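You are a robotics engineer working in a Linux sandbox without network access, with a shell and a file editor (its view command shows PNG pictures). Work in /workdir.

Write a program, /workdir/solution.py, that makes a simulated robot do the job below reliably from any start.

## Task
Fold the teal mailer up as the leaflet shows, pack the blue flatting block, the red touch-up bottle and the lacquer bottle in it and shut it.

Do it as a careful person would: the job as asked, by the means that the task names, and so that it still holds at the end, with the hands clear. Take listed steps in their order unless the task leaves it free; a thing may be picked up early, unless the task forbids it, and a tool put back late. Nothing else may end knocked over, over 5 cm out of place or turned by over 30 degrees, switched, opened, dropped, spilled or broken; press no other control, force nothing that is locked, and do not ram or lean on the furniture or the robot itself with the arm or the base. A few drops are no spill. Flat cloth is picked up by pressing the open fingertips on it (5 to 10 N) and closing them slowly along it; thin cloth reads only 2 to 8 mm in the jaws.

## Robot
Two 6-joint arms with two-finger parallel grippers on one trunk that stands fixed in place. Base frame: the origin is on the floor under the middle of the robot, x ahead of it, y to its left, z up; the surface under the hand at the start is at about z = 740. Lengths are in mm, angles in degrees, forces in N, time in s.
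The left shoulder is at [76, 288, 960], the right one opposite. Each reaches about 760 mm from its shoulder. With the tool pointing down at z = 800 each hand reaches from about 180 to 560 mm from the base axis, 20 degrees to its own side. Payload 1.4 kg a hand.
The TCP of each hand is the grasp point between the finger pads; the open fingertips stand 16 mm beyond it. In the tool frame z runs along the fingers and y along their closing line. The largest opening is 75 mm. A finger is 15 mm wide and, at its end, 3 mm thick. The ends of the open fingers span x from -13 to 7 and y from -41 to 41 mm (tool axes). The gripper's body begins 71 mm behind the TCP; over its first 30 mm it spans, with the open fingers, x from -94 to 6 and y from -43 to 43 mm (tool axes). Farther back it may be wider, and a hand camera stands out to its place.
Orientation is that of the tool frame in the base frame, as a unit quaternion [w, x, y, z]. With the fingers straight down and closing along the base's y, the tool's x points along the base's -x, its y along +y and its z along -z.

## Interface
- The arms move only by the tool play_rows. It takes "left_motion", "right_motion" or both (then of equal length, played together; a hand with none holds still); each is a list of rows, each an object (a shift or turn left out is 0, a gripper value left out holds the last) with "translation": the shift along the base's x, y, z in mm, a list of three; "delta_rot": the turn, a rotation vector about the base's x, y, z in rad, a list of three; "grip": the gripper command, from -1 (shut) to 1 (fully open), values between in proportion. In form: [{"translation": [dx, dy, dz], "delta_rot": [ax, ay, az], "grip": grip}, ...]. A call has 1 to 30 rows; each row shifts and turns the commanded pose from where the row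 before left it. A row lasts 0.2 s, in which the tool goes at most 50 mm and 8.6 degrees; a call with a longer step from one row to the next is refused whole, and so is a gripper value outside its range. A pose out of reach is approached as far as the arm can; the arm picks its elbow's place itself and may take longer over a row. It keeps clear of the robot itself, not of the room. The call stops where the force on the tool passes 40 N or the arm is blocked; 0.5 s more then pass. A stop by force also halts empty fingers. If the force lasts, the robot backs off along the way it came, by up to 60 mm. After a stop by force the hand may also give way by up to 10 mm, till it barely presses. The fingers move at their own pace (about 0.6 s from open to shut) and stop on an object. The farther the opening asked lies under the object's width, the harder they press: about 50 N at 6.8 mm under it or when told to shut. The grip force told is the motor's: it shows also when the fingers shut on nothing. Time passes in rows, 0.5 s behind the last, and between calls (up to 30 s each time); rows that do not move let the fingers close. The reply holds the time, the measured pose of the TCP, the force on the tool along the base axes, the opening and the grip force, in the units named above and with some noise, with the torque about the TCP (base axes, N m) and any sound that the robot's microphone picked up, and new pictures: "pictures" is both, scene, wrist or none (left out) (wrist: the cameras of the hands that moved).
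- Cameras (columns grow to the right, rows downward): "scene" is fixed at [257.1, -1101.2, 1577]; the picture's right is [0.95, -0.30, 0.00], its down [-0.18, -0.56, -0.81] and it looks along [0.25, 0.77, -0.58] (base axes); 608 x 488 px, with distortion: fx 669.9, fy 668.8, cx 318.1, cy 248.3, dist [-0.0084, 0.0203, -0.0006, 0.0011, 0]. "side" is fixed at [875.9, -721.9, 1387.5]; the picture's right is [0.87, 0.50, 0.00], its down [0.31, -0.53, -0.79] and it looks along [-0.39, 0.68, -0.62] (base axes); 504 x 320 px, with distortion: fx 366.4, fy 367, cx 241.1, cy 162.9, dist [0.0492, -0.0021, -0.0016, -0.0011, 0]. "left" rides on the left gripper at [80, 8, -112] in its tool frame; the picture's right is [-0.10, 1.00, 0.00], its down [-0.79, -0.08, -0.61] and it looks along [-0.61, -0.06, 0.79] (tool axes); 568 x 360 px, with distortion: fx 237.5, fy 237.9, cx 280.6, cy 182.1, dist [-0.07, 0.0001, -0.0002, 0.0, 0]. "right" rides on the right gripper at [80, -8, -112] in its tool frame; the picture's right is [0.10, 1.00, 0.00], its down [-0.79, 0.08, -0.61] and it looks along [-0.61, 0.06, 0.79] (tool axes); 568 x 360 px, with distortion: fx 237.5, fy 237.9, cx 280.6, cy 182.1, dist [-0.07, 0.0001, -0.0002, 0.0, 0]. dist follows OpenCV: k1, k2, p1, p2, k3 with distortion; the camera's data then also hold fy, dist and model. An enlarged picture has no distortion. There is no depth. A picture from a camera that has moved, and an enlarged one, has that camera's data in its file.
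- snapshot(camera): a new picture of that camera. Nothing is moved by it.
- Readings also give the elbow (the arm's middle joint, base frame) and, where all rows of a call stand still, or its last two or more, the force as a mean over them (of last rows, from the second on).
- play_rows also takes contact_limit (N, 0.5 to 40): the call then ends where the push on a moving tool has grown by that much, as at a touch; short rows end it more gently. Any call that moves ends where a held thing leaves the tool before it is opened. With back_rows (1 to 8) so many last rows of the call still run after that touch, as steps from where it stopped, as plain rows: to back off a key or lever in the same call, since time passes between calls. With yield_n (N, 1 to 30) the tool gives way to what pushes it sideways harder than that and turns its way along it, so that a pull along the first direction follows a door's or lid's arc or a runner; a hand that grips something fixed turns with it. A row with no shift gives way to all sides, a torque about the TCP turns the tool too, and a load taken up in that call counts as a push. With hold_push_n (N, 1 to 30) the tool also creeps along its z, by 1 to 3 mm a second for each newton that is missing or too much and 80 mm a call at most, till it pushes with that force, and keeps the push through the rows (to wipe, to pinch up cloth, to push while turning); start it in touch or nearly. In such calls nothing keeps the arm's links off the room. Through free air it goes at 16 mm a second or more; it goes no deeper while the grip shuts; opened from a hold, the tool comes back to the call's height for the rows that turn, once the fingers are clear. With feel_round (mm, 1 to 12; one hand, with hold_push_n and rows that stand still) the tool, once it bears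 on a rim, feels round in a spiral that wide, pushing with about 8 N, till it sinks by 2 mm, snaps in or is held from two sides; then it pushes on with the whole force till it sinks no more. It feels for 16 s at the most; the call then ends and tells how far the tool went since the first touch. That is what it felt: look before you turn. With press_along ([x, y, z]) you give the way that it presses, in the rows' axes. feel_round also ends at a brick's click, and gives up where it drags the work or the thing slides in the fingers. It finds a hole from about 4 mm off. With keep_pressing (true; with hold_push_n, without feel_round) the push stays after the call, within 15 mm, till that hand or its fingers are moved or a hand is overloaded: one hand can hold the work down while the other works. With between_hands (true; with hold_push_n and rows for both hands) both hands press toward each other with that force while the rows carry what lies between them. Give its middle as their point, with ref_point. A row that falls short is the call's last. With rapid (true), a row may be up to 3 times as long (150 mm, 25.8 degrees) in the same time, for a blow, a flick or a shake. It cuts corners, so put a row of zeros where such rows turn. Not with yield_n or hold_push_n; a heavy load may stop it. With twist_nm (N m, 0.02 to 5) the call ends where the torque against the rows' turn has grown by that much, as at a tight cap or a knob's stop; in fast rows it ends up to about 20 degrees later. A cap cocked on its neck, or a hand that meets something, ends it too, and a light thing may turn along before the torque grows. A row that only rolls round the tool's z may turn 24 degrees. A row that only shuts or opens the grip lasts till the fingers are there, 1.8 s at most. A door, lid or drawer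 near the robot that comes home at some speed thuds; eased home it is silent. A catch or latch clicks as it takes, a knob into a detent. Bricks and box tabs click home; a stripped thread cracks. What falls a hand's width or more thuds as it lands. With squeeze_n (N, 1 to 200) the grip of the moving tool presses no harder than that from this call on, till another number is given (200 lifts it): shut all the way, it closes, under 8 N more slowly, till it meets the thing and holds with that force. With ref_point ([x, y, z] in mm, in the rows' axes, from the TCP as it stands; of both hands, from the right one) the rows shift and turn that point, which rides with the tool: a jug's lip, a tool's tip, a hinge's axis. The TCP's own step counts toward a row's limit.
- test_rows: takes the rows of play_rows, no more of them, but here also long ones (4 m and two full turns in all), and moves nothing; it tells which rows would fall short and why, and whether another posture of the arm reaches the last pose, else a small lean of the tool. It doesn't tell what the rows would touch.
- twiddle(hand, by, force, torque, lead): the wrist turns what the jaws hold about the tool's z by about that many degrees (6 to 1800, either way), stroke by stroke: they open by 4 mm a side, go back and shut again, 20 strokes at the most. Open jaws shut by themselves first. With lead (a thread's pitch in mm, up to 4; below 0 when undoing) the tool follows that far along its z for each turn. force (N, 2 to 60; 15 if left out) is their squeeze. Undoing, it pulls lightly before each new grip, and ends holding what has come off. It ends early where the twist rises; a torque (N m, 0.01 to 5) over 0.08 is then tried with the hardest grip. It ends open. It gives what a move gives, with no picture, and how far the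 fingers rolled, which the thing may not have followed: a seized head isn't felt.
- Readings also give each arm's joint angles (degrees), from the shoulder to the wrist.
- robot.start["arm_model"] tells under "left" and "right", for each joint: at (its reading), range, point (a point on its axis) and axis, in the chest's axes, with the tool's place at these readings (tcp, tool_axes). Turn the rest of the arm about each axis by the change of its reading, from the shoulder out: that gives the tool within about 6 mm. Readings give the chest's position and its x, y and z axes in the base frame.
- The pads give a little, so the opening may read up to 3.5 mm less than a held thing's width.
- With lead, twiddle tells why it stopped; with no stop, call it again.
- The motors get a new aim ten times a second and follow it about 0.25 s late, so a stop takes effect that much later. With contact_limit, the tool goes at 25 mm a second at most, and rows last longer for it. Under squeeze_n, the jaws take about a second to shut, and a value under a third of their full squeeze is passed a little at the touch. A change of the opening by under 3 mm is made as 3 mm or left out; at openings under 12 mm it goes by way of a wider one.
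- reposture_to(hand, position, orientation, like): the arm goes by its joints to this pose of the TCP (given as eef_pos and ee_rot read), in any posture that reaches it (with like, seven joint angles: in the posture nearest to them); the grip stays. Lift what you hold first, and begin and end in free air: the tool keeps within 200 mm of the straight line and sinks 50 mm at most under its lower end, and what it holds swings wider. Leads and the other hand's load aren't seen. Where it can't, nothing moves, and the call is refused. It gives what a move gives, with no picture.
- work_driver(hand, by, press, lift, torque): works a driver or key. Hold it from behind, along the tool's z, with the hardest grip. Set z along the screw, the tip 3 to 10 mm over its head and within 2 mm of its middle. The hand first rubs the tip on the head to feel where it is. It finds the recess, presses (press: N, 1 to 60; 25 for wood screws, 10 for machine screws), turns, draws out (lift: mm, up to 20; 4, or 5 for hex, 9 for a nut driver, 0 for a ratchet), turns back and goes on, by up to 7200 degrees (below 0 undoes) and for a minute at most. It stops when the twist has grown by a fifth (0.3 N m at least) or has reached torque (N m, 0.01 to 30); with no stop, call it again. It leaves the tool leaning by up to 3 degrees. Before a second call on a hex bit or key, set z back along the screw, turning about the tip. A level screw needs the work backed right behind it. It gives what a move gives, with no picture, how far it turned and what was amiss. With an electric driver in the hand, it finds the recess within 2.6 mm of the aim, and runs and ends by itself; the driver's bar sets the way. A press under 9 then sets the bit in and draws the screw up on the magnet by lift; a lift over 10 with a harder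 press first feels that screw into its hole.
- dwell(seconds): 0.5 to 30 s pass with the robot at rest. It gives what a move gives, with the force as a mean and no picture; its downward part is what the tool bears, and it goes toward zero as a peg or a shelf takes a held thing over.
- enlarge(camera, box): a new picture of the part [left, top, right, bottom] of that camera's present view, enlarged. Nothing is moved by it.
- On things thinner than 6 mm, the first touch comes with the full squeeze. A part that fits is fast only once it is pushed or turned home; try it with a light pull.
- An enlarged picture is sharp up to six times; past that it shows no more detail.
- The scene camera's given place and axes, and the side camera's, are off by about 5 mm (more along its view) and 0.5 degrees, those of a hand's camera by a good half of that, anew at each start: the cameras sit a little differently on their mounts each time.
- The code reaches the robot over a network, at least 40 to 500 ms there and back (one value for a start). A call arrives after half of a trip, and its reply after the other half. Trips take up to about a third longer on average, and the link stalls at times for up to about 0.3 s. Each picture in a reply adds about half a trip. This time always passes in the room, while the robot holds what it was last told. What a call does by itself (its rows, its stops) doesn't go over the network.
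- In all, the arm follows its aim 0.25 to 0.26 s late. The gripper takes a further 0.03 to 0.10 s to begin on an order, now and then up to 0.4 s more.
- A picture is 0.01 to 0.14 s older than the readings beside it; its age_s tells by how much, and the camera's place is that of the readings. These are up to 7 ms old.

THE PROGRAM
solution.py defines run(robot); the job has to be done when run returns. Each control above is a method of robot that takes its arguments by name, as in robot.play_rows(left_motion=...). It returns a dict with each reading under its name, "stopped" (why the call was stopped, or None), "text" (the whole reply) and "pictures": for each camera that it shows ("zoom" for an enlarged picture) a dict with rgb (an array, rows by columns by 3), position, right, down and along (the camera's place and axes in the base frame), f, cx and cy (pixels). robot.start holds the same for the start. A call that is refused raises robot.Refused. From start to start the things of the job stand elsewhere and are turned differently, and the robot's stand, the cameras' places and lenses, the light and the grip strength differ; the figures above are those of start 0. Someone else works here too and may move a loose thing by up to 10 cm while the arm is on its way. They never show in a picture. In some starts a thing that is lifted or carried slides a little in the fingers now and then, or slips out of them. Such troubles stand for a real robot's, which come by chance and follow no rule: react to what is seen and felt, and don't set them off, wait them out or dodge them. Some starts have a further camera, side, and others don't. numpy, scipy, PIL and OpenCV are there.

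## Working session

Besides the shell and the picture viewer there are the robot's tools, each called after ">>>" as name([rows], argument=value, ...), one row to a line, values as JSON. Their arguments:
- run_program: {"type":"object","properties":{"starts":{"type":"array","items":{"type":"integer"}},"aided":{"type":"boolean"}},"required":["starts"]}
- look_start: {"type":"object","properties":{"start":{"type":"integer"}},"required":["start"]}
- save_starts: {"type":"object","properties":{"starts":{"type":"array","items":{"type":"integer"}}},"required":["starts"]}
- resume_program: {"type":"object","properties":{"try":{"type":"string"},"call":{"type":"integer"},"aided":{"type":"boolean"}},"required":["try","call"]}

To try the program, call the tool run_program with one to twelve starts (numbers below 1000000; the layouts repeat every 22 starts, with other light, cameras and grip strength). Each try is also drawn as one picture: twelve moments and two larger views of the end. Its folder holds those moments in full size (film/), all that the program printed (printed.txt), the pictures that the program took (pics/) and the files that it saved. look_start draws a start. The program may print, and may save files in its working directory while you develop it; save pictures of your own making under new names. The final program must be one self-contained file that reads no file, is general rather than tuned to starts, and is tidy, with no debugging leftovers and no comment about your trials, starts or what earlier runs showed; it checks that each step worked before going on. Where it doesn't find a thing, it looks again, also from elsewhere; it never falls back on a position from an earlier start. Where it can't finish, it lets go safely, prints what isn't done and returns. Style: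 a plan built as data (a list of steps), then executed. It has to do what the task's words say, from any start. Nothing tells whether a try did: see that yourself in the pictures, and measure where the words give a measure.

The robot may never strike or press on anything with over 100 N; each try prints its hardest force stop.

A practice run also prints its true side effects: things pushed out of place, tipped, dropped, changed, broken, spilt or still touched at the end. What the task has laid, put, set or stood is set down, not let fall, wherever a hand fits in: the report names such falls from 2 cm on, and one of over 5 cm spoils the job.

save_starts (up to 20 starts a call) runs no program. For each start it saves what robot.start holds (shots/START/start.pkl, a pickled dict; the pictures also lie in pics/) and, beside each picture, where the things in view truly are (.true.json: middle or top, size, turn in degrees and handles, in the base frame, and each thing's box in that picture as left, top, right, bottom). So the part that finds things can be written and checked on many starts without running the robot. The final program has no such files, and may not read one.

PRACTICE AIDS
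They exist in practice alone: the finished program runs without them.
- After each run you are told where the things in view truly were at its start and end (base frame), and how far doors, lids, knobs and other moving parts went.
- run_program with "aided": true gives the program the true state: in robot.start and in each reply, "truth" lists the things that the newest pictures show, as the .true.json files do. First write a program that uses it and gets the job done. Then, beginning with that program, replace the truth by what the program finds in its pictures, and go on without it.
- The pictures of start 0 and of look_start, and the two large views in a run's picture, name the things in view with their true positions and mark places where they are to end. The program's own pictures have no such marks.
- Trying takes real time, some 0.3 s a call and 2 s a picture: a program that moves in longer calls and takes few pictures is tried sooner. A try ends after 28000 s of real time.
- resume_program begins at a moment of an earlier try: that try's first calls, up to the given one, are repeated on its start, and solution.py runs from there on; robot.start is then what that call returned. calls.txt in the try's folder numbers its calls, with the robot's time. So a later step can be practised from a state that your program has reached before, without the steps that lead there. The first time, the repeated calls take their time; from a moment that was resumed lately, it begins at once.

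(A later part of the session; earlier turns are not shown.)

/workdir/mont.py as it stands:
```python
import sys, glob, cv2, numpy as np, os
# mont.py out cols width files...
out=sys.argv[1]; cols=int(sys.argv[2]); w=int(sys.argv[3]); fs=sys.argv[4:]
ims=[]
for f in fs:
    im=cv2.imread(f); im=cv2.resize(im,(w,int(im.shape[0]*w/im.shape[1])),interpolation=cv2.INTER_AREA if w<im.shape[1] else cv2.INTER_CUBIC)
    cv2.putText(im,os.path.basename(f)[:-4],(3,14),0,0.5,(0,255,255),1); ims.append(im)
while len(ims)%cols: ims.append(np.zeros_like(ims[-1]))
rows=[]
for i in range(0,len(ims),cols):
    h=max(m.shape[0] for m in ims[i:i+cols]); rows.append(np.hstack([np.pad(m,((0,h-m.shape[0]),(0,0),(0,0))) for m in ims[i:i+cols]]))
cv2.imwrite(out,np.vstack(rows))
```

```bash
cd /workdir; ls runs/100_start65; cat runs/100_start65/log.txt | cut -c1-220 | head -80
```

```text
calls.txt
ck0.pkl
ck1.pkl
film
film.png
i069.pkl
i081.pkl
i084.pkl
i099.pkl
i114.pkl
i117.pkl
i128.pkl
log.txt
pics
printed.txt
solution.py
trace.txt
v069_left.jpg
v081_left.jpg
v084_left.jpg
v099_left.jpg
v114_left.jpg
v117_right.jpg
v128_right.jpg
v139_left.jpg
v139_right.jpg
v139_scene.jpg
v149_left.jpg
v149_right.jpg
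v149_scene.jpg
v159_left.jpg
v159_right.jpg
v159_scene.jpg
v169_left.jpg
v169_right.jpg
v169_scene.jpg
v179_left.jpg
v179_right.jpg
v179_scene.jpg
v189_left.jpg
v189_right.jpg
v189_scene.jpg
v199_left.jpg
v199_right.jpg
v199_scene.jpg
v209_left.jpg
v209_right.jpg
v209_scene.jpg
v219_left.jpg
v219_right.jpg
v219_scene.jpg
v229_left.jpg
v229_right.jpg
v229_scene.jpg
v239_left.jpg
v239_right.jpg
v239_scene.jpg
v249_left.jpg
v249_right.jpg
v249_scene.jpg
v263_left.jpg
v263_right.jpg
v263_scene.jpg
v275_left.jpg
v275_right.jpg
v275_scene.jpg
v285_left.jpg
v285_right.jpg
v285_scene.jpg
v295_left.jpg
v295_right.jpg
v295_scene.jpg
v305_left.jpg
v305_right.jpg
v305_scene.jpg
v315_left.jpg
v315_right.jpg
v315_scene.jpg
v325_left.jpg
v325_right.jpg
v325_scene.jpg
v335_left.jpg
v335_right.jpg
v335_scene.jpg
v345_left.jpg
v345_right.jpg
v345_scene.jpg
v355_left.jpg
v355_right.jpg
v355_scene.jpg
v365_left.jpg
v365_right.jpg
v365_scene.jpg
v375_left.jpg
v375_right.jpg
v375_scene.jpg
v385_left.jpg
v385_right.jpg
v385_scene.jpg
v399_left.jpg
v399_right.jpg
v399_scene.jpg
v411_left.jpg
v411_right.jpg
v411_scene.jpg
v421_left.jpg
v421_right.jpg
v421_scene.jpg
v431_left.jpg
v431_right.jpg
v431_scene.jpg
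v441_left.jpg
v441_right.jpg
v441_scene.jpg
v451_left.jpg
v451_right.jpg
v451_scene.jpg
v461_left.jpg
v461_right.jpg
v461_scene.jpg
v471_left.jpg
v471_right.jpg
v471_scene.jpg
v481_left.jpg
v481_right.jpg
v481_scene.jpg
v491_left.jpg
v491_right.jpg
v491_scene.jpg
v501_left.jpg
v501_right.jpg
v501_scene.jpg
v511_left.jpg
v511_right.jpg
v511_scene.jpg
v521_left.jpg
v521_right.jpg
v521_scene.jpg
== step 0 find the blank and the things to pack call 0
-- find_blank [] 0
blank [515. 105. 120.] 0.78 T[505, 110, 741] y121.0 t0
-- calibrate [] 5
left [0.79] [496.8 116.3 121.8] T[505, 110, 741] y121.0 t0
right [0.72] [495.4 114. 121.6] T[505, 110, 741] y121.0 t0
scene [0.37] [-7.9 2.4 -2.4 0. 0.3 0. ] [-0.3 -0.1 0.3 2.3 0.8 -0.5] [-0.1 -0. 0.7 1.6 -0.9 -3.4]
-- find_things [] 37
spot blue right 0.67 [ 360. -235.2 750. ] 174.0 True T[372, -231, 750] y23.0 t0
spot red left 0.66 [350.6 362. 760. ] 0.00 True T[361, 356, 760] y-7.0 t0
spot cream left 0.40 [478.4 11.2 756. ] -51.0 False T[527, 444, 760] y86.0 t0
spot cream left 0.44 [518.5 450.5 760. ] 0.00 True T[527, 444, 760] y86.0 t0
spot cream left 0.34 [510.1 452.6 760. ] 0.00 True T[527, 444, 760] y86.0 t0
spot cream left 0.40 [489. 17.6 756. ] -54.0 False T[527, 444, 760] y86.0 t0
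spot cream left 0.53 [248.8 123.8 760. ] 0.00 True T[527, 444, 760] y86.0 t0
spot cream left 0.26 [ 280.3 -296.9 760. ] 0.00 True T[527, 444, 760] y86.0 t0
-- find_bench_edge [] 53
guess 286 4.2
feel 267 12.0 True [266.8 18.3 728. ] [-1.4 -1.3 2.4]
feel 302 -4.5 True [302.4 20.9 744.5] [-3.2 1.2 13.5]
edge 292.0 0.14 286
== step 1 turn the blank to face the robot call 66
-- clear_bench [] 66
spot red left 0.75 [349.7 363.4 760. ] 0.00 True T[361, 356, 760] y-7.0 t0
gap 30.7 [352.5 363.7 751.1] 12.3 24 14.0
! moved 74 red tou [361.0 358.0 760.0] [382.0 433.0 772.0] 0
! moved 76 red tou [382.0 433.0 769.0] [381.0 432.0 764.0] 1
! moved 78 red tou [382.0 435.0 765.0] [383.0 435.0 760.0] 1
parked [370. 440.4 761.9]
spot red left 0.63 [370.3 443.3 760. ] 0.00 True T[383, 435, 760] y5.0 t0
spot cream left 0.27 [190.8 133. 756. ] 116.0 False T[527, 444, 760] y86.0 t0
spot cream left 0.04 [393.9 463.5 756. ] -158.0 False T[527, 444, 760] y86.0 t0
spot cream left 0.43 [517.5 449.7 760. ] 0.00 True T[527, 444, 760] y86.0 t0
spot cream left 0.39 [509.8 452.2 760. ] 0.00 True T[527, 444, 760] y86.0 t0
spot cream left 0.42 [518.4 452.4 760. ] 0.00 True T[527, 444, 760] y86.0 t0
spot cream left 0.27 [236.1 133.2 756. ] -2.0 False T[527, 444, 760] y86.0 t0
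spot cream left 0.27 [ 278. -297.8 760. ] 0.00 True T[527, 444, 760] y86.0 t0
spot cream left 0.49 [515.7 453.1 760. ] 0.00 True T[527, 444, 760] y86.0 t0
gap 30.9 [519.5 453.5 753.5] 18.6 24 14.0
! moved 104 lacquer [527.0 445.0 760.0] [496.0 434.0 765.0] 1
! moved 106 lacquer [497.0 433.0 765.0] [502.0 434.0 769.0] 0
! moved 108 lacquer [500.0 433.0 768.0] [497.0 432.0 765.0] 1
! moved 110 lacquer [498.0 433.0 765.0] [502.0 434.0 766.0] 1
! moved 111 lacquer [502.0 434.0 766.0] [501.0 434.0 760.0] 1
parked [489.1 440.6 759.5]
spot cream left 0.55 [492.3 442.6 760. ] 0.00 True T[502, 434, 760] y86.0 t0
spot blue right 0.76 [ 366. -234.1 750. ] 22.0 True T[372, -231, 750] y23.0 t0
! moved 121 blue fl [372.0 -231.0 750.0] [373.0 -236.0 750.0] 0
gap 37.4 [ 369.9 -233.5 749. ] 22.0 24 13.8
! moved 122 blue fl [373.0 -236.0 750.0] [588.0 -317.0 764.0] 1
! moved 123 blue fl [588.0 -317.0 764.0] [587.0 -317.0 758.0] 1
! moved 125 blue fl [589.0 -317.0 755.0] [590.0 -317.0 750.0] 1
parked [ 584.2 -319.1 750. ]
spot blue right 0.83 [ 588.2 -320.2 750. ] -2.0 True T[591, -318, 750] y-3.0 t0
-- turn_blank [] 129
stroke right [-190. 69. 0.] [536.2 -83.9 740. ] [613.1 -23.8 740. ] [507.2 141.9 137.6]
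look 139 [0.80 0.94 0.90] [489.2 123.2 740. 0. 0. 123.7]  | true [499.0, 119.0, 742.0] y123.0 t0
stroke right [-190. 69. 0.] [537.3 -73.1 740. ] [618.3 -38.9 740. ] [515.2 128.6 136.6]
look 149 [0.81 0.94 0.90] [489.3 123.3 740. 0. 0. 123.7]  | true [499.0, 119.0, 742.0] y123.0 t0
stroke right [-190. 69. 0.] [537.4 -73. 740. ] [618.4 -38.9 740. ] [515.3 128.7 136.6]
look 159 [0.79 0.94 0.88] [489.2 123.3 740. 0. 0. 123.7]  | true [499.0, 119.0, 742.0] y123.0 t0
stroke right [-190. 69. 0.] [537.4 -73. 740. ] [618.4 -38.9 740. ] [515.2 128.7 136.6]
look 169 [0.79 0.95 0.88] [489.3 123.3 740. 0. 0. 123.7]  | true [499.0, 119.0, 742.0] y123.0 t0
stroke right [-190. 69. 0.] [537.4 -73. 740. ] [618.4 -38.9 740. ] [515.3 128.6 136.6]
look 179 [0.80 0.94 0.89] [489.2 123.3 740. 0. 0. 123.7]  | true [499.0, 119.0, 742.0] y123.0 t0
stroke right [-190. 69. 0.] [537.4 -73. 740. ] [618.4 -38.9 740. ] [515.2 128.6 136.6]
look 189 [0.79 0.94 0.89] [489.3 123.4 740. 0. 0. 123.7]  | true [499.0, 119.0, 742.0] y123.0 t0
stroke right [-190. 69. 0.] [537.4 -73. 740. ] [618.4 -38.8 740. ] [515.3 128.7 136.6]
look 199 [0.80 0.93 0.89] [489.2 123.3 740. 0. 0. 123.7]  | true [499.0, 119.0, 742.0] y123.0 t0
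stroke right [-190. 69. 0.] [537.3 -73. 740. ] [618.4 -38.9 740. ] [515.2 128.7 136.6]
look 209 [0.80 0.93 0.88] [489.2 123.3 740. 0. 0. 123.8]  | true [499.0, 119.0, 742.0] y123.0 t0
stroke right [-190. 69. 0.] [537.5 -73. 740. ] [618.4 -38.8 740. ] [515.2 128.6 136.7]
look 219 [0.81 0.93 0.89] [489.1 123.4 740. 0. 0. 123.8]  | true [499.0, 119.0, 742.0] y123.0 t0
stroke right [-190. 69. 0.] [537.3 -72.9 740. ] [618.3 -38.8 740. ] [515.1 128.7 136.7]
look 229 [0.80 0.94 0.89] [489.3 123.3 740. 0. 0. 123.7]  | true [499.0, 119.0, 742.0] y123.0 t0
stroke right [-190. 69. 0.] [537.4 -73. 740. ] [618.4 -38.9 740. ] [515.3 128.7 136.6]
look 239 [0.80 0.94 0.88] [489.2 123.4 740. 0. 0. 123.7]  | true [499.0, 119.0, 742.0] y123.0 t0
stroke right [-190. 69. 0.] [537.4 -73. 740. ] [618.4 -38.8 740. ] [515.2 128.7 136.7]
look 249 [0.81 0.93 0.89] [489.2 123.3 740. 0. 0. 123.7]  | true [499.0, 119.0, 742.0] y123.0 t0
FAILED 249 [turn_blank] Trouble('the blank would not turn to face the robot') 
```

```bash
cd /workdir; cat src/f_steps.py
```

```text
# ---------------------------------------------------------------- finding the blank and the bench

AHEAD = vec(1, 0, 0)
TOWARD_ROBOT = -AHEAD
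NO_PUSH = np.zeros(3)
OVERHANG = 36


def rest_pose(hand):
    return vec(290, 330 * OUTWARD[hand], 960), tool(-UP, vec(0, 1, 0), TOWARD_ROBOT)


def reaching(arm, point, tilt, roll=0):
    """Fingers leaning away from the arm's base, the camera on the near side unless rolled."""
    out = unit([*(point - arm.base)[:2], 0])
    return tool(leaning(out, tilt), np.cross(UP, out), -out - UP) @ turn(UP, roll * OUTWARD[arm.name])


def steepest(arm, point, roll=0):
    """Fingertips at a point, leaning no more than the reach asks for."""
    for tilt in range(0, 61, 4):
        pose = tip_at(point, reaching(arm, point, tilt, roll))
        if arm.inverse(*pose)[1] > 12:
            return pose
    raise Trouble(f"the {arm.name} hand cannot reach {point.round()}")


def watching(arm, target, distance, tilt, roll, clear=0):
    """A pose from which the hand's camera looks at a target, tipped up by some degrees to keep the fingers clear of it."""
    R = reaching(arm, target, tilt + clear, roll)
    return target - R @ (vec(80, 0, -112) + distance * vec(-sin(38 - clear), 0, cos(38 - clear))), R


def rest(rig, *hands):
    hands = hands or HANDS
    paths = {}
    for hand in hands:
        p, R = rig.arms[hand].aim
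        paths[hand] = rig.line(hand, [(vec(p[0], p[1], max(p[2], 880)), R), rest_pose(hand)])
    rig.play(paths)
    for hand in hands:
        rig.recover(hand)


def find_blank(rig):
    """Look from the resting place, and from others if the blank is not seen well enough from there."""
    rest(rig)
    for x, y in [(None, None)] + LOOKOUTS:
        views = [rig.picture(hand) if x is None else look_out(rig, hand, x, max(y, 200)) for hand in HANDS]
        m, share = match_blank(views + [rig.picture("scene")])
        note("blank", m.state[[0, 1, 5]], share, truth_of("teal mailer"))
        if share > 0.65:
            rig.known.suppose({"x": (m["x"], 15), "y": (m["y"], 15), "z": (TABLE, 0), "yaw": (m["yaw"], 3)})
            rig.look("scene", tries=40)
            return
    raise Trouble("the blank is nowhere to be seen")


def calibrate(rig):
    """Look at the flat blank from several sides, which tells how the arms' readings are off."""
    first = rig.edge is None
    rig.known.doubt_cameras()
    moved(rig, 10)
    rest(rig)
    rig.look("scene")
    for hand in HANDS:
        arm, count = rig.arms[hand], 0
        rest(rig, OTHER[hand])
        for tilt, roll in ((0, 0), (20, 0), (15, 70), (35, 60), (15, -60)):
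            for distance in (260, 320, 380, 440):
                p, R = watching(arm, rig.mailer.at(0, 40), distance, tilt, roll)
                if p[2] > TABLE + 85 and arm.inverse(p, R)[1] > 8:
                    rig.move(hand, (p, R), gap=75)
                    if first and count < 3:
                        rig.known.fit_fingertips(rig.picture(hand))
                    rig.look(hand, tries=80 if first and count < 3 else 0)
                    count += 1
                    break
        note(hand, rig.shares, rig.mailer.state[[0, 1, 5]], truth_of("teal mailer"))
    rest(rig)
    rig.look("scene")
    note("scene", rig.shares, rig.known.x[36:42], rig.known.x[:6], rig.known.x[18:24])
    rig.known.trust_cameras()


def edge_profile(view, xs):
    """For each x, along how much of that line the picture shows the bench beginning."""
    pixels = view.project(bench_grid(np.r_[xs[0] - vec(3, 2, 1), xs, xs[-1] + vec(1, 2, 3)], np.arange(-380, 500, 4)))
    colour = np.log(view.sample(view.image, pixels) + 15)
    usable = view.shows(pixels) & (view.sample(cv2.dilate(view.teal, np.ones((5, 5))), pixels) < 0.04)
    usable = usable[:, 6:] & usable[:, :-6] & (view.sample(view.colours["bench"], pixels)[:, 6:] > 0.5)
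    change = cv2.blur(colour[:, 6:] - colour[:, :-6], (1, 7))
    change = np.linalg.norm(change, axis=2) + 2 * np.abs(change[..., 0] - change[..., 2])
    return np.convolve((change / (change + 0.3) * ramp(change, 0.08, 0.2) * usable).mean(0), np.ones(5) / 5, "same")


def at_the_edge(x, upright=228):
    """The left hand's orientation for pressing down near the bench's edge: it leans away from the robot's stand."""
    return tool(leaning(TOWARD_ROBOT, np.clip((upright - x) / 1.8, 0, 33)), AHEAD, vec(0, 1, 0))


def feel_bench(rig, x):
    """Whether the left fingertips meet the bench so far out. None if they cannot get there."""
    point = max((vec(x, y, TABLE) for y in (90, 20, 160)),
                key=lambda point: min(150, *(np.linalg.norm(thing.p - point) for thing in rig.things)))
    R = at_the_edge(x, 260)
    reached = rig.move("left", tip_at(point + 90 * UP, R), tip_at(point + 12 * UP, R), gap=0, step=25)
    if reached:
        settle(rig, "left", point, (1, 1, 0))
        reached = rig.shift("left", -30 * UP, step=4)
    depth = TABLE - rig.arms["left"].tip()[2]
    note("feel", x, depth, reached, rig.arms["left"].tip(), rig.arms["left"].force)
    rig.move("left", tip_at(point + 90 * UP, R), step=15)
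    rig.recover("left")
    return bool(depth < 8) if reached else None


def guess_bench_edge(rig):
    """The bench's front edge is a line that three cameras agree on, with bench to be felt beyond it and none before it."""
    xs = np.arange(170, min(400, rig.mailer.at(0, BALANCE.imag)[0]))
    profiles = [edge_profile(rig.picture(name), xs) for name in ("scene", *HANDS)]
    agreed = sum(np.sqrt(np.convolve(profile, np.hanning(19), "same")) for profile in profiles)
    for _ in range(5):
        x = xs[agreed.argmax()]
        note("guess", x, agreed.max())
        if x > 218 and feel_bench(rig, x - 19):
            agreed *= xs < x - 12
        elif feel_bench(rig, x + 16) is False:
            agreed *= xs > x + 12
        else:
            return x
    raise Trouble("the edge of the bench is nowhere to be found")


def find_bench_edge(rig):
    """A look from right above the edge tells it exactly."""
    rough = rig.edge or guess_bench_edge(rig)
    rig.move("left", (vec(rough + 30, 90, 900), tool(-UP, AHEAD, vec(0, 1, 0))), gap=75)
    near = rough + np.arange(-14, 15)
    close = edge_profile(rig.picture("left"), near)
    rig.edge = float(near[close.argmax()])
    note("edge", rig.edge, close.max(), rough)
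    rest(rig, "left")


def fingertip_at(arm, point):
    """Shut fingertips at a point, leaning no more than the reach asks for."""
    tilt = np.clip((np.linalg.norm((point - arm.base)[:2]) - 450) / 4, 0, 48)
    return tip_at(point, reaching(arm, point, tilt), CORNER)


def settle(rig, hand, goal, axes=(1, 1, 1), offset=TIP, within=2.0, tries=3, step=8):
    """The soft arm stops short: ask for more till a point of the hand is at its goal."""
    for _ in range(tries):
        miss = (goal - rig.arms[hand].tip(offset)) * axes
        if np.linalg.norm(miss) < within:
            break
        rig.shift(hand, miss * min(1, 20 / np.linalg.norm(miss)), step=step)


def sweep(rig, hand, against, facing, angles, force, most=25.0):
    """Push a panel round its crease, asking for more wherever the fingertips lag behind the arc."""
    arm, extra = rig.arms[hand], np.zeros(3)
    for angle in angles:
        p, R = against(angle)
        for _ in range(3):
            rig.move(hand, (p + extra, R), step=6, push=force * facing(angle))
            lag = p + R @ TIP - arm.tip()
            extra = np.clip(limited(extra + 0.7 * lag, most), vec(-most, -most, -6), most)
            if np.linalg.norm(lag) < (3 if angle == angles[-1] else 7):
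                break


def press_on(rig, hand, point, R, force=12, gap=0, hover=60):
    rig.move(hand, tip_at(point + hover * UP, R), gap=gap)
    rig.recover(hand)
    rig.move(hand, tip_at(point + 10 * UP, R), step=20)
    rig.move(hand, tip_at(point, R), step=4)
    rig.bear(hand, -force * UP, 6)


def lift_off(rig, hand, height=80):
    p, R = rig.arms[hand].pose()
    rig.move(hand, (p + 3 * UP, R), (p + 8 * UP, R), push=NO_PUSH)
    rig.shift(hand, (height - 8) * UP)


# ---------------------------------------------------------------- sliding the flat blank into place

# as u + i v: the point that the blank turns about, its outermost corners, and where and which way it can be pushed
BALANCE = 55j
HULL = np.array([s * u + 1j * v for s in (-1, 1)
                 for u, v in ((82, -114), (126, -100), (220, -44), (220, 44), (129, 182), (60, 262))])
PUSHES = [(s * u + 1j * v, s * du + 1j * dv) for s in (-1, 1) for u, v, du, dv in (
    (45, -114, 0, 1), (126.5, -80, -1, 0), (190, -45, 0, 1), (219.5, 22, -1, 0), (219.5, -22, -1, 0), (190, 45, 0, -1),
    (129.5, 168, -1, 0), (105, 191, -0.34, -0.94), (69.4, 232, -1, 0), (25, 267, 0, -1))]


def spin(degrees):
    return np.exp(1j * np.radians(degrees))


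def off_the_blank(u, v):
    """How far points lie outside the flat blank."""
    return np.minimum.reduce([np.maximum(np.abs(u) - half, np.abs(v - middle) - depth)
                              for half, middle, depth in ((220, 0, 50), (130, 44, 158), (70, 238, 29))])


def pushed(rig, middle, yaw, steps=26):
    """What pushing on an edge would do to the flat blank, 10 mm a step. Places on the bench are complex numbers here.

    For each push and step: where the fingertip is, the blank's middle and yaw, and the hand that can do it.
    """
    lever = np.repeat([point - BALANCE for point, _ in PUSHES], 3)
    normal = np.repeat([way for _, way in PUSHES], 3)
    way = 10 * normal * np.tile(spin(vec(-20, 0, 20)), len(PUSHES))
    rate = np.degrees((np.conj(lever) * way).imag / (135 ** 2 + np.abs(lever) ** 2))
    yaws = yaw + rate[:, None] * np.arange(steps + 1)
    contact = middle + spin(yaw) * lever[:, None] + np.cumsum(spin(yaws) * way[:, None], 1) - spin(yaw) * way[:, None]
    finger = contact - 6 * spin(yaws) * normal[:, None]
    finger[:, 0] -= 18 * spin(yaw) * normal
    middles = contact - spin(yaws) * lever[:, None]
    far = np.array([np.maximum.accumulate(np.abs(finger - complex(*rig.arms[hand].base[:2])), 1) for hand in HANDS])
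    hull = middles[..., None] + spin(yaws)[..., None] * (HULL - BALANCE)
    outside = np.maximum.reduce([170 - hull.real, hull.real - rig.edge - 460, np.abs(hull.imag) - 300]).max(2).clip(0)
    worse = np.maximum.accumulate((outside - outside[:, :1]).clip(0), 1)
    possible = (far.min(0) < 620) & (np.minimum.accumulate(finger.real, 1) > rig.edge + 18)
    for thing in rig.things:
        place = complex(*thing.p[:2])
        local = (place - middles) / spin(yaws) + BALANCE
        pushed_along = (20 + thing.size[0] / 2 - off_the_blank(local.real, local.imag)).clip(0)
        worse += np.maximum.accumulate((pushed_along - pushed_along[:, :1]).clip(0), 1)
        possible &= np.minimum.accumulate(np.abs(finger - place), 1) > 60
    effort = np.where(possible, 2 * worse + 0.4 * np.arange(steps + 1) + 0.1 * (far.min(0) - 500).clip(0), np.inf)
    return finger, middles, yaws, far.argmin(0), effort


def turn_blank(rig):
    """Push the flat blank round till its front faces the robot, a little way in from the edge of the bench."""
    goal = rig.edge + 114 + 55 + 35

    def miss(middle, yaw):
        return 2.5 * np.abs(wrap(yaw + 90)) + np.abs(middle - goal)

    for _ in range(12):
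        m = rig.mailer
        middle = complex(*m.at(0, BALANCE.imag)[:2])
        if abs(wrap(m["yaw"] + 90)) < 14 and -25 < (middle - goal).real < 70 and abs(middle.imag) < 50:
            return
        finger, middles, yaws, hands, effort = pushed(rig, middle, m["yaw"])
        now = miss(middles, yaws) + effort
        choices = []
        for push in np.argsort(now[:, 2:].min(1))[:30]:
            for n in {2 + now[push, 2:].argmin(), 8, 16}:
                after = pushed(rig, middles[push, n], yaws[push, n])
                then = (miss(*after[1:3]) + after[4]).min() + effort[push, n]
                choices.append((then + 0.4 * now[push, n], push, n))
        _, push, n = min(choices)
        hand = HANDS[hands[push, n]]
        arm, path = rig.arms[hand], [vec(z.real, z.imag, TABLE) for z in finger[push, :n + 1]]
        origin = middles[push, n] - spin(yaws[push, n]) * BALANCE
        note("stroke", hand, m.local(path[0]), path[0], path[-1], vec(origin.real, origin.imag, wrap(yaws[push, n])))
        rest(rig, OTHER[hand])
        touch_down(rig, {hand: path[0]})
        rig.move(hand, *[fingertip_at(arm, point - 4 * UP) for point in path[1:]], step=15)
        lift_off(rig, hand, 150)
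        for key, value, spread in (("x", origin.real, 8 + n), ("y", origin.imag, 8 + n), ("yaw", yaws[push, n], 3 + n / 2)):
            rig.known.expect(key, value, spread)
        rig.look("left", "right", "scene", tries=60)
    raise Trouble("the blank would not turn to face the robot")


def touch_down(rig, points):
    for height, step in ((60, 35), (10, 20), (-4, 4)):
        rig.play({hand: rig.line(hand, [fingertip_at(rig.arms[hand], point + height * UP)], step)
                  for hand, point in points.items()}, dict.fromkeys(points, 0))


def overhang_front(rig):
    """Both hands push on the side walls' far edges till the front wall stands out over the edge of the bench."""
    for _ in range(3):
        m = rig.mailer
        overhang = rig.edge - m.at(-45, -114)[0]
        note("overhang", overhang, m.state[[0, 1, 5]])
        if abs(overhang - OVERHANG) < 9 and abs(wrap(m["yaw"] + 90)) < 4:
            return
        starts = {hand: m.at(-185 * OUTWARD[hand], 45 + 24) for hand in HANDS}
        ends = {hand: vec(rig.edge - OVERHANG + 4 + 114 + 45, m["y"] + 185 * OUTWARD[hand], TABLE) for hand in HANDS}
        touch_down(rig, starts)
        level = max(min(point[0] for point in starts.values()), ends["left"][0])
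        for x in (level, ends["left"][0]):
            rig.play({h: rig.line(h, [fingertip_at(rig.arms[h], vec(x + 2, ends[h][1], TABLE - 4))], 8) for h in HANDS})
        for hand in HANDS:
            settle(rig, hand, ends[hand], (1, 0, 0), vec(8, 0, 16), within=1.5)
        rig.play({hand: rig.line(hand, [(arm.pose()[0] + by, arm.aim[1]) for by in (vec(8, 0, 6), vec(-60, 0, 140))])
                  for hand, arm in rig.arms.items()})
        for key, value, spread in (("x", rig.edge - OVERHANG + 114, 6), ("y", m["y"], 15), ("yaw", -90, 3)):
            rig.known.expect(key, value, spread)
        rig.look("left", "right", "scene", tries=30)
    raise Trouble("the blank would not slide to the edge of the bench")
```

```bash
cd /workdir; sed -n 129,165p runs/100_start65/trace.txt | cut -c1-230; python mont.py m.jpg 3 560 runs/100_start65/v149_scene.jpg runs/100_start65/v149_right.jpg runs/100_start65/v149_left.jpg
```

```text
129 clear_bench l tip[293 61 202] aim[291 62 204] g54 F[ 1 -1 0] | r tip[-273 407 203] aim[-271 408 204] g60 F[-1 -1 0]
130 turn_blank l tip[293 61 202] aim[291 62 204] g54 F[0 0 0] | r tip[-273 407 202] aim[-271 408 204] g60 F[ 0 -1 0]
131 turn_blank l tip[293 61 202] aim[291 62 204] g54 F[ 0 -1 0] | r tip[-193 61 64] aim[-191 64 62] g0 F[-1 -3 0]
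132 turn_blank l tip[293 61 202] aim[291 62 204] g54 F[ 0 -1 0] | r tip[-191 63 15] aim[-191 64 12] g0 F[-1 -1 0]
133 turn_blank l tip[293 61 202] aim[291 62 204] g54 F[0 1 0] | r tip[-191 63 3] aim[-191 64 -2] g0 F[0 2 4]
134 turn_blank l tip[293 61 202] aim[291 62 204] g54 F[ 0 -1 0] | r tip[-190 59 1] aim[-180 -32 -1] g0 F[ 0 22 23]
135 lift_off l tip[293 61 202] aim[291 62 204] g54 F[ 0 -1 -1] | r tip[-190 63 5] aim[-190 59 9] g0 F[0 1 1]
136 shift l tip[293 61 202] aim[291 62 204] g54 F[ 0 0 -1] | r tip[-192 59 148] aim[-190 59 151] g0 F[ 0 -1 0]
137 _dev_look l tip[288 6 202] aim[287 8 204] g54 F[ 0 0 -1] | r tip[-178 138 148] aim[-177 138 151] g0 F[ 0 -1 0]
138 _dev_look l tip[288 6 202] aim[287 8 204] g54 F[ 0 0 -1] | r tip[-178 138 148] aim[-177 138 151] g0 F[ 0 -1 0]
139 _dev_look l tip[288 6 202] aim[287 8 204] g54 F[ 0 0 -1] | r tip[-178 138 148] aim[-177 138 151] g0 F[ 0 -1 0]
140 turn_blank l tip[284 50 202] aim[283 51 204] g54 F[-1 -1 -1] | r tip[-200 66 148] aim[-199 66 151] g0 F[0 0 0]
141 turn_blank l tip[284 50 202] aim[283 51 204] g54 F[0 0 0] | r tip[-192 64 65] aim[-191 64 62] g0 F[-1 -3 0]
142 turn_blank l tip[284 50 202] aim[283 51 204] g54 F[-1 0 0] | r tip[-192 63 15] aim[-191 64 12] g0 F[-1 -2 0]
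143 turn_blank l tip[284 50 202] aim[283 51 204] g54 F[0 0 0] | r tip[-192 64 3] aim[-191 64 -2] g0 F[0 2 2]
144 turn_blank l tip[284 50 202] aim[283 51 204] g54 F[-1 -1 0] | r tip[-194 60 1] aim[-207 -21 -1] g0 F[ 3 19 22]
145 lift_off l tip[284 50 202] aim[283 51 204] g54 F[ 0 0 -1] | r tip[-193 62 9] aim[-194 60 9] g0 F[0 0 0]
146 shift l tip[284 50 202] aim[283 51 204] g54 F[0 1 0] | r tip[-195 58 156] aim[-194 60 151] g0 F[-1 -3 1]
147 _dev_look l tip[303 7 202] aim[302 8 204] g54 F[0 1 0] | r tip[-162 122 156] aim[-161 123 151] g0 F[-1 -2 1]
148 _dev_look l tip[303 7 202] aim[302 8 204] g54 F[0 1 0] | r tip[-162 122 156] aim[-161 123 151] g0 F[-1 -2 1]
149 _dev_look l tip[303 7 202] aim[302 8 204] g54 F[0 1 0] | r tip[-162 122 156] aim[-161 123 151] g0 F[-1 -2 1]
150 turn_blank l tip[284 50 202] aim[283 51 204] g54 F[0 0 0] | r tip[-195 58 155] aim[-194 60 151] g0 F[0 0 0]
151 turn_blank l tip[284 50 202] aim[283 51 204] g54 F[0 0 0] | r tip[-194 65 65] aim[-191 64 62] g0 F[1 4 0]
152 turn_blank l tip[284 50 202] aim[283 51 204] g54 F[ 0 -1 0] | r tip[-194 63 16] aim[-191 64 12] g0 F[0 1 0]
153 turn_blank l tip[284 50 202] aim[283 51 204] g54 F[-1 -1 0] | r tip[-191 63 4] aim[-191 64 -2] g0 F[-1 2 2]
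154 turn_blank l tip[284 50 202] aim[283 51 204] g54 F[-1 0 0] | r tip[-194 60 1] aim[-207 -21 -1] g0 F[ 3 19 22]
155 lift_off l tip[284 50 202] aim[283 51 204] g54 F[ 0 -1 0] | r tip[-193 62 6] aim[-194 60 9] g0 F[0 0 0]
156 shift l tip[284 50 202] aim[283 51 204] g54 F[0 0 0] | r tip[-195 62 148] aim[-194 60 151] g0 F[ 0 3 -1]
157 _dev_look l tip[303 7 202] aim[302 8 204] g54 F[0 0 0] | r tip[-161 125 148] aim[-161 123 151] g0 F[ 0 3 -1]
158 _dev_look l tip[303 7 202] aim[302 8 204] g54 F[0 0 0] | r tip[-161 125 148] aim[-161 123 151] g0 F[ 0 3 -1]
159 _dev_look l tip[303 7 202] aim[302 8 204] g54 F[0 0 0] | r tip[-161 125 148] aim[-161 123 151] g0 F[ 0 3 -1]
160 turn_blank l tip[284 50 202] aim[283 51 204] g54 F[1 0 0] | r tip[-194 61 148] aim[-194 60 151] g0 F[1 1 0]
161 turn_blank l tip[284 50 202] aim[283 51 204] g54 F[0 0 0] | r tip[-192 64 63] aim[-191 64 62] g0 F[ 0 -3 -1]
162 turn_blank l tip[284 50 202] aim[283 51 204] g54 F[0 0 0] | r tip[-192 64 14] aim[-191 64 12] g0 F[ 1 -2 -1]
163 turn_blank l tip[284 50 202] aim[283 51 204] g54 F[ 0 -1 0] | r tip[-193 63 4] aim[-191 64 -2] g0 F[0 0 2]
164 turn_blank l tip[284 50 202] aim[283 51 204] g54 F[-1 0 0] | r tip[-195 60 1] aim[-207 -21 -1] g0 F[ 4 21 21]
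165 lift_off l tip[284 50 202] aim[283 51 204] g54 F[1 0 0] | r tip[-193 65 4] aim[-195 60 9] g0 F[0 2 1]
```

View /workdir/m.jpg

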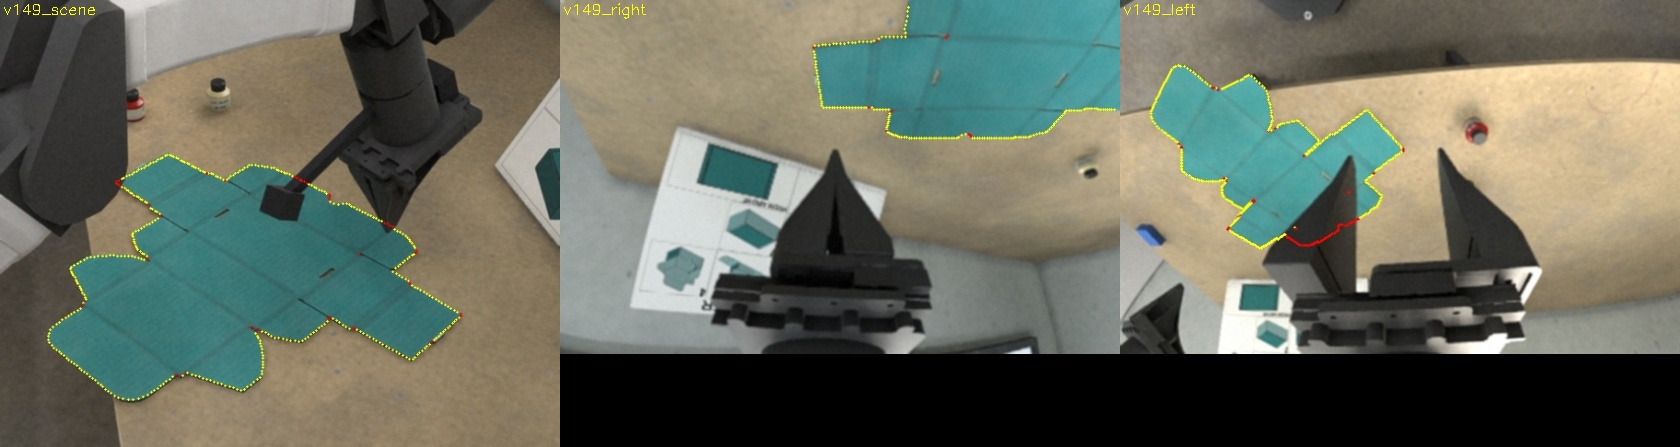

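```bash
cd /workdir; cat src/e_rig.py; cat src/k_plan.py
```

```text
# ---------------------------------------------------------------- moving and looking

class Rig:
    """The robot, moved in true poses."""

    def __init__(self, robot):
        self.robot = robot
        self.arms = {hand: Arm(hand, robot.start) for hand in HANDS}
        self.known = Estimate(self.arms)
        self.scene = View("scene", robot.start["pictures"]["scene"])
        self.things = make_things()
        self.edge = None        # x of the bench's front edge
        self.holder = None      # the hand that pinches the front wall
        self.locked = set()     # the creases that can no longer move
        self.stopped = None     # why the last move was cut short
        self.clicks = 0         # tabs heard going home

    @property
    def mailer(self):
        return self.known.mailer

    def take(self, reply):
        self.clicks += sum(line.count("click") for line in reply["text"].split("\n") if line.startswith("heard"))
        for arm in self.arms.values():
            if arm.name + "_eef_pos" in reply:
                arm.read(reply)
        return reply

    def line(self, hand, poses, step=35.0, swing=7.0):
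        """Poses a row apart, on straight lines from the hand's present aim through the given ones."""
        (p, R), path = self.arms[hand].aim, []
        for p_next, R_next in poses:
            change = rotvec(R_next @ R.T)
            n = int(np.ceil(max(np.linalg.norm(p_next - p) / step, np.degrees(np.linalg.norm(change)) / swing, 0.5)))
            path += [(p + (p_next - p) * t, rot(change * t) @ R) for t in np.arange(1, n + 1) / n]
            p, R = p_next, R_next
        return path

    def rows(self, hand, marks):
        """The robot's rows for marks of (pose, gap, push)."""
        arm, rows = self.arms[hand], []
        for pose, gap, push in marks:
            (p, R), (p_next, R_next) = arm.command, arm.command_for(*pose, push)
            shift, change = limited(p_next - p, 48), limited(rotvec(R_next @ R.T), 0.147)
            rows.append({"translation": shift.tolist(), "delta_rot": change.tolist()})
            if gap is not None:
                rows[-1]["grip"] = float(np.clip(gap / 37.5 - 1, -1, 1))
            arm.command, arm.aim, arm.push = (p + shift, rot(change) @ R), pose, push
        return rows

    def play(self, paths, gaps=None, pushes=None, sliding=False, **options):
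        """Run paths {hand: poses}, together. False if it was cut short.

        gaps {hand: opening, or one for each pose}; pushes {hand: force to build up on the way and then keep}.
        sliding: card is meant to slide between the fingers, so that its leaving them does not end the move.
        """
        n, done, marks = max(len(path) for path in paths.values()), 0, {}
        for hand, path in paths.items():
            before, gap, push = self.arms[hand].push, (gaps or {}).get(hand), (pushes or {}).get(hand)
            ramped = np.linspace(before, before if push is None else push, n + 1)[1:]
            marks[hand] = [(path[k], gap[k] if np.ndim(gap) else gap, ramped[i])
                           for i, k in enumerate(np.arange(n) * len(path) // n)]
        while done < n:
            rows = {hand + "_motion": self.rows(hand, marks[hand][done:done + 30]) for hand in marks}
            reply = self.take(self.robot.play_rows(**rows, **options))
            self.stopped = reply["stopped"] or ("out of reach" if "out of reach" in reply["text"] else None)
            if not self.stopped:
                done += 30
            elif sliding and "left the tool" in self.stopped:
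                row = re.search(r"stopped in row (\d+)", reply["text"])
                done, n = done + (int(row[1]) if row else 30), n + 1
                for hand, arm in self.arms.items():
                    marks.setdefault(hand, [(arm.aim, None, arm.push)] * (n - 1)).append(marks[hand][-1])
                    arm.command, arm.unsure = (arm.read_p, arm.read_R), True
            else:
                for hand in HANDS if reply["stopped"] else paths:
                    self.arms[hand].resync()
                return False
        return True

    def move(self, hand, *poses, gap=None, push=None, step=35.0, swing=7.0, **options):
        return self.play({hand: self.line(hand, poses, step, swing)}, {hand: gap}, {hand: push}, **options)

    def bear(self, hand, push, rows=5):
        return self.play({hand: [self.arms[hand].aim] * rows}, pushes={hand: push})

    def recover(self, hand):
        """After a stop the robot's command isn't known exactly: set it anew, in free air."""
        arm = self.arms[hand]
        if arm.unsure or np.linalg.norm(arm.read_p - arm.command[0]) > 16:
            p, R = arm.command_for(*arm.aim)
            try:
                self.take(self.robot.reposture_to(hand=hand, position=p.tolist(), like=np.insert(arm.q, 2, 0).tolist(),
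                                                  orientation=np.roll(Rotation.from_matrix(R).as_quat(), 1).tolist()))
            except self.robot.Refused:
                return
            arm.command, arm.unsure = (p, R), False

    def shift(self, hand, by, **options):
        p, R = self.arms[hand].aim
        return self.move(hand, (p + by, R), **options)

    def grip(self, hand, gap, **options):
        return self.play({hand: [self.arms[hand].aim] * 2}, {hand: gap}, **options)

    def wait(self, seconds):
        self.take(self.robot.dwell(seconds=seconds))

    def picture(self, name, around=None, half=300.0):
        """A hand's view once it has come to rest, or the scene camera's, enlarged round a point if one is given."""
        if name in HANDS:
            arm = self.arms[name]
            for _ in range(4):
                before = arm.read_p
                reply = self.take(self.robot.snapshot(camera=name))
                if np.linalg.norm(arm.read_p - before) < 0.6:
                    break
                note("  unsteady", np.linalg.norm(arm.read_p - before))
            return self.known.place(View(name, reply["pictures"][name], arm))
        if around is None:
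            return self.known.place(View(name, self.take(self.robot.snapshot(camera=name))["pictures"][name]))
        camera = self.known.place(self.scene)
        size = camera.size / 2 * min(1, 2 * half * camera.f[0] / np.linalg.norm(around - camera.p) / camera.size[0])
        middle = np.clip(camera.project(around), size, camera.size - size)
        box = [int(round(value)) for value in np.r_[middle - size, middle + size]]
        return self.known.place(View(name, self.take(self.robot.enlarge(camera=name, box=box))["pictures"]["zoom"]))

    def look(self, *cameras, tries=0):
        """Fit the mailer to new pictures. The arms' errors may change with it, and their aims are kept true."""
        before = {hand: arm.drift(arm.aim_q, arm.error) for hand, arm in self.arms.items()}
        views = [self.picture(name, self.mailer.at(0, 30, 40)) for name in cameras]
        shares = self.known.fit_any(views, tries)
        for hand, arm in self.arms.items():
            (R0, t0), (R1, t1), (p, R) = before[hand], arm.drift(arm.aim_q, arm.error), arm.aim
            arm.aim = (R1 @ R0.T @ (p - t0) + t1, R1 @ R0.T @ R)
        if max(shares) < 0.2 and len(cameras) > 1:
            raise Trouble("the mailer is not where it should be")




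# ---------------------------------------------------------------- the plan

def make_plan():
    """Stages as (what it achieves, steps), in the leaflet's order. A step is a function with its arguments."""
    plan = [("find the blank and the things to pack", [(find_blank,), (calibrate,), (find_things,), (find_bench_edge,)]),
            ("turn the blank to face the robot",
             [(clear_bench,), (turn_blank,), (calibrate,), (find_bench_edge,), (clear_bench,)]),
            ("crease the front and back walls",
             [(turn_blank,), (overhang_front,), (lift_blank,), (take_front,), (fold_back,),
              (check, "back", 22, 100), (check, "front", 22, 100)]),
            ("fold the front and back walls up",
             [(fold_front,), (press_back,), (check, "back", 72, 100), (check, "front", 60, 100)])]
    plan += [(f"fold the {hand} {wall} ear in",
              [(hold_front, OTHER[hand]), (fold_ear, hand, wall), (check, f"{hand} {wall} ear", 65, 125)])
             for hand in HANDS for wall in ("front", "back")]
    for hand in HANDS[::-1]:
        plan += [(f"fold the {hand} side wall up and lock it",
                  [(hold_front, OTHER[hand]), (fold_ear, hand, "front"), (fold_ear, hand, "back"), (right_back, hand),
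                   (raise_side, hand), (lock_side, hand)]),
                 (f"press the {hand} side wall home", [(let_go,), (seat_side, hand)])]
    plan += [(f"pack the {thing.name}", [(pack, thing.colour)]) for thing in make_things()]
    plan += [(f"fold the {hand} wing in",
              [(hold_front, OTHER[hand], 8), (fold_wing, hand), (check, f"{hand} wing", 86, 112)]) for hand in HANDS]
    plan += [("tuck the flap in",
              [(let_go,), (fold_tuck,), (check, "tuck", 40, 125), (tuck_in,), (check, "lid", 64, 115)]),
             ("press the lid shut", [(press_lid,), (check, "lid", 85, 115)])]
    return plan


def back_off(rig):
    """Let go of whatever is held and draw both hands clear."""
    for hand, arm in rig.arms.items():
        rig.bear(hand, NO_PUSH, 3)
        rig.grip(hand, min(75, arm.gap + 30), squeeze_n=200)
        if hand == rig.holder:
            rig.shift(hand, 75 * UP, step=15)
        elif arm.tip()[2] < TABLE + 200:
            draw_back(rig, hand, 70)
            rig.shift(hand, vec(0, 80 * OUTWARD[hand], 30))
        rest(rig, hand)
    rig.holder = None


def achieve(rig, goal, steps, attempts=3):
    """Carry out a stage. If a step runs into trouble, draw back, look again and begin the stage anew."""
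    for attempt in range(attempts):
        try:
            if attempt and rig.edge:
                moved(rig, 12, front=(None, 7), back=(None, 7))
                survey(rig, tries=60)
            for step, *arguments in steps:
                step(rig, *arguments)
            return True
        except (Trouble, rig.robot.Refused) as trouble:
            print(f"Could not {goal}: {trouble}")
            back_off(rig)
    return False


def run(robot):
    rig, plan = Rig(robot), make_plan()
    for index, (goal, steps) in enumerate(plan):
        if not achieve(rig, goal, steps):
            print("Not done: " + "; ".join(goal for goal, _ in plan[index:]))
            return
    rest(rig)
    print("The mailer is folded, packed and shut.")
```

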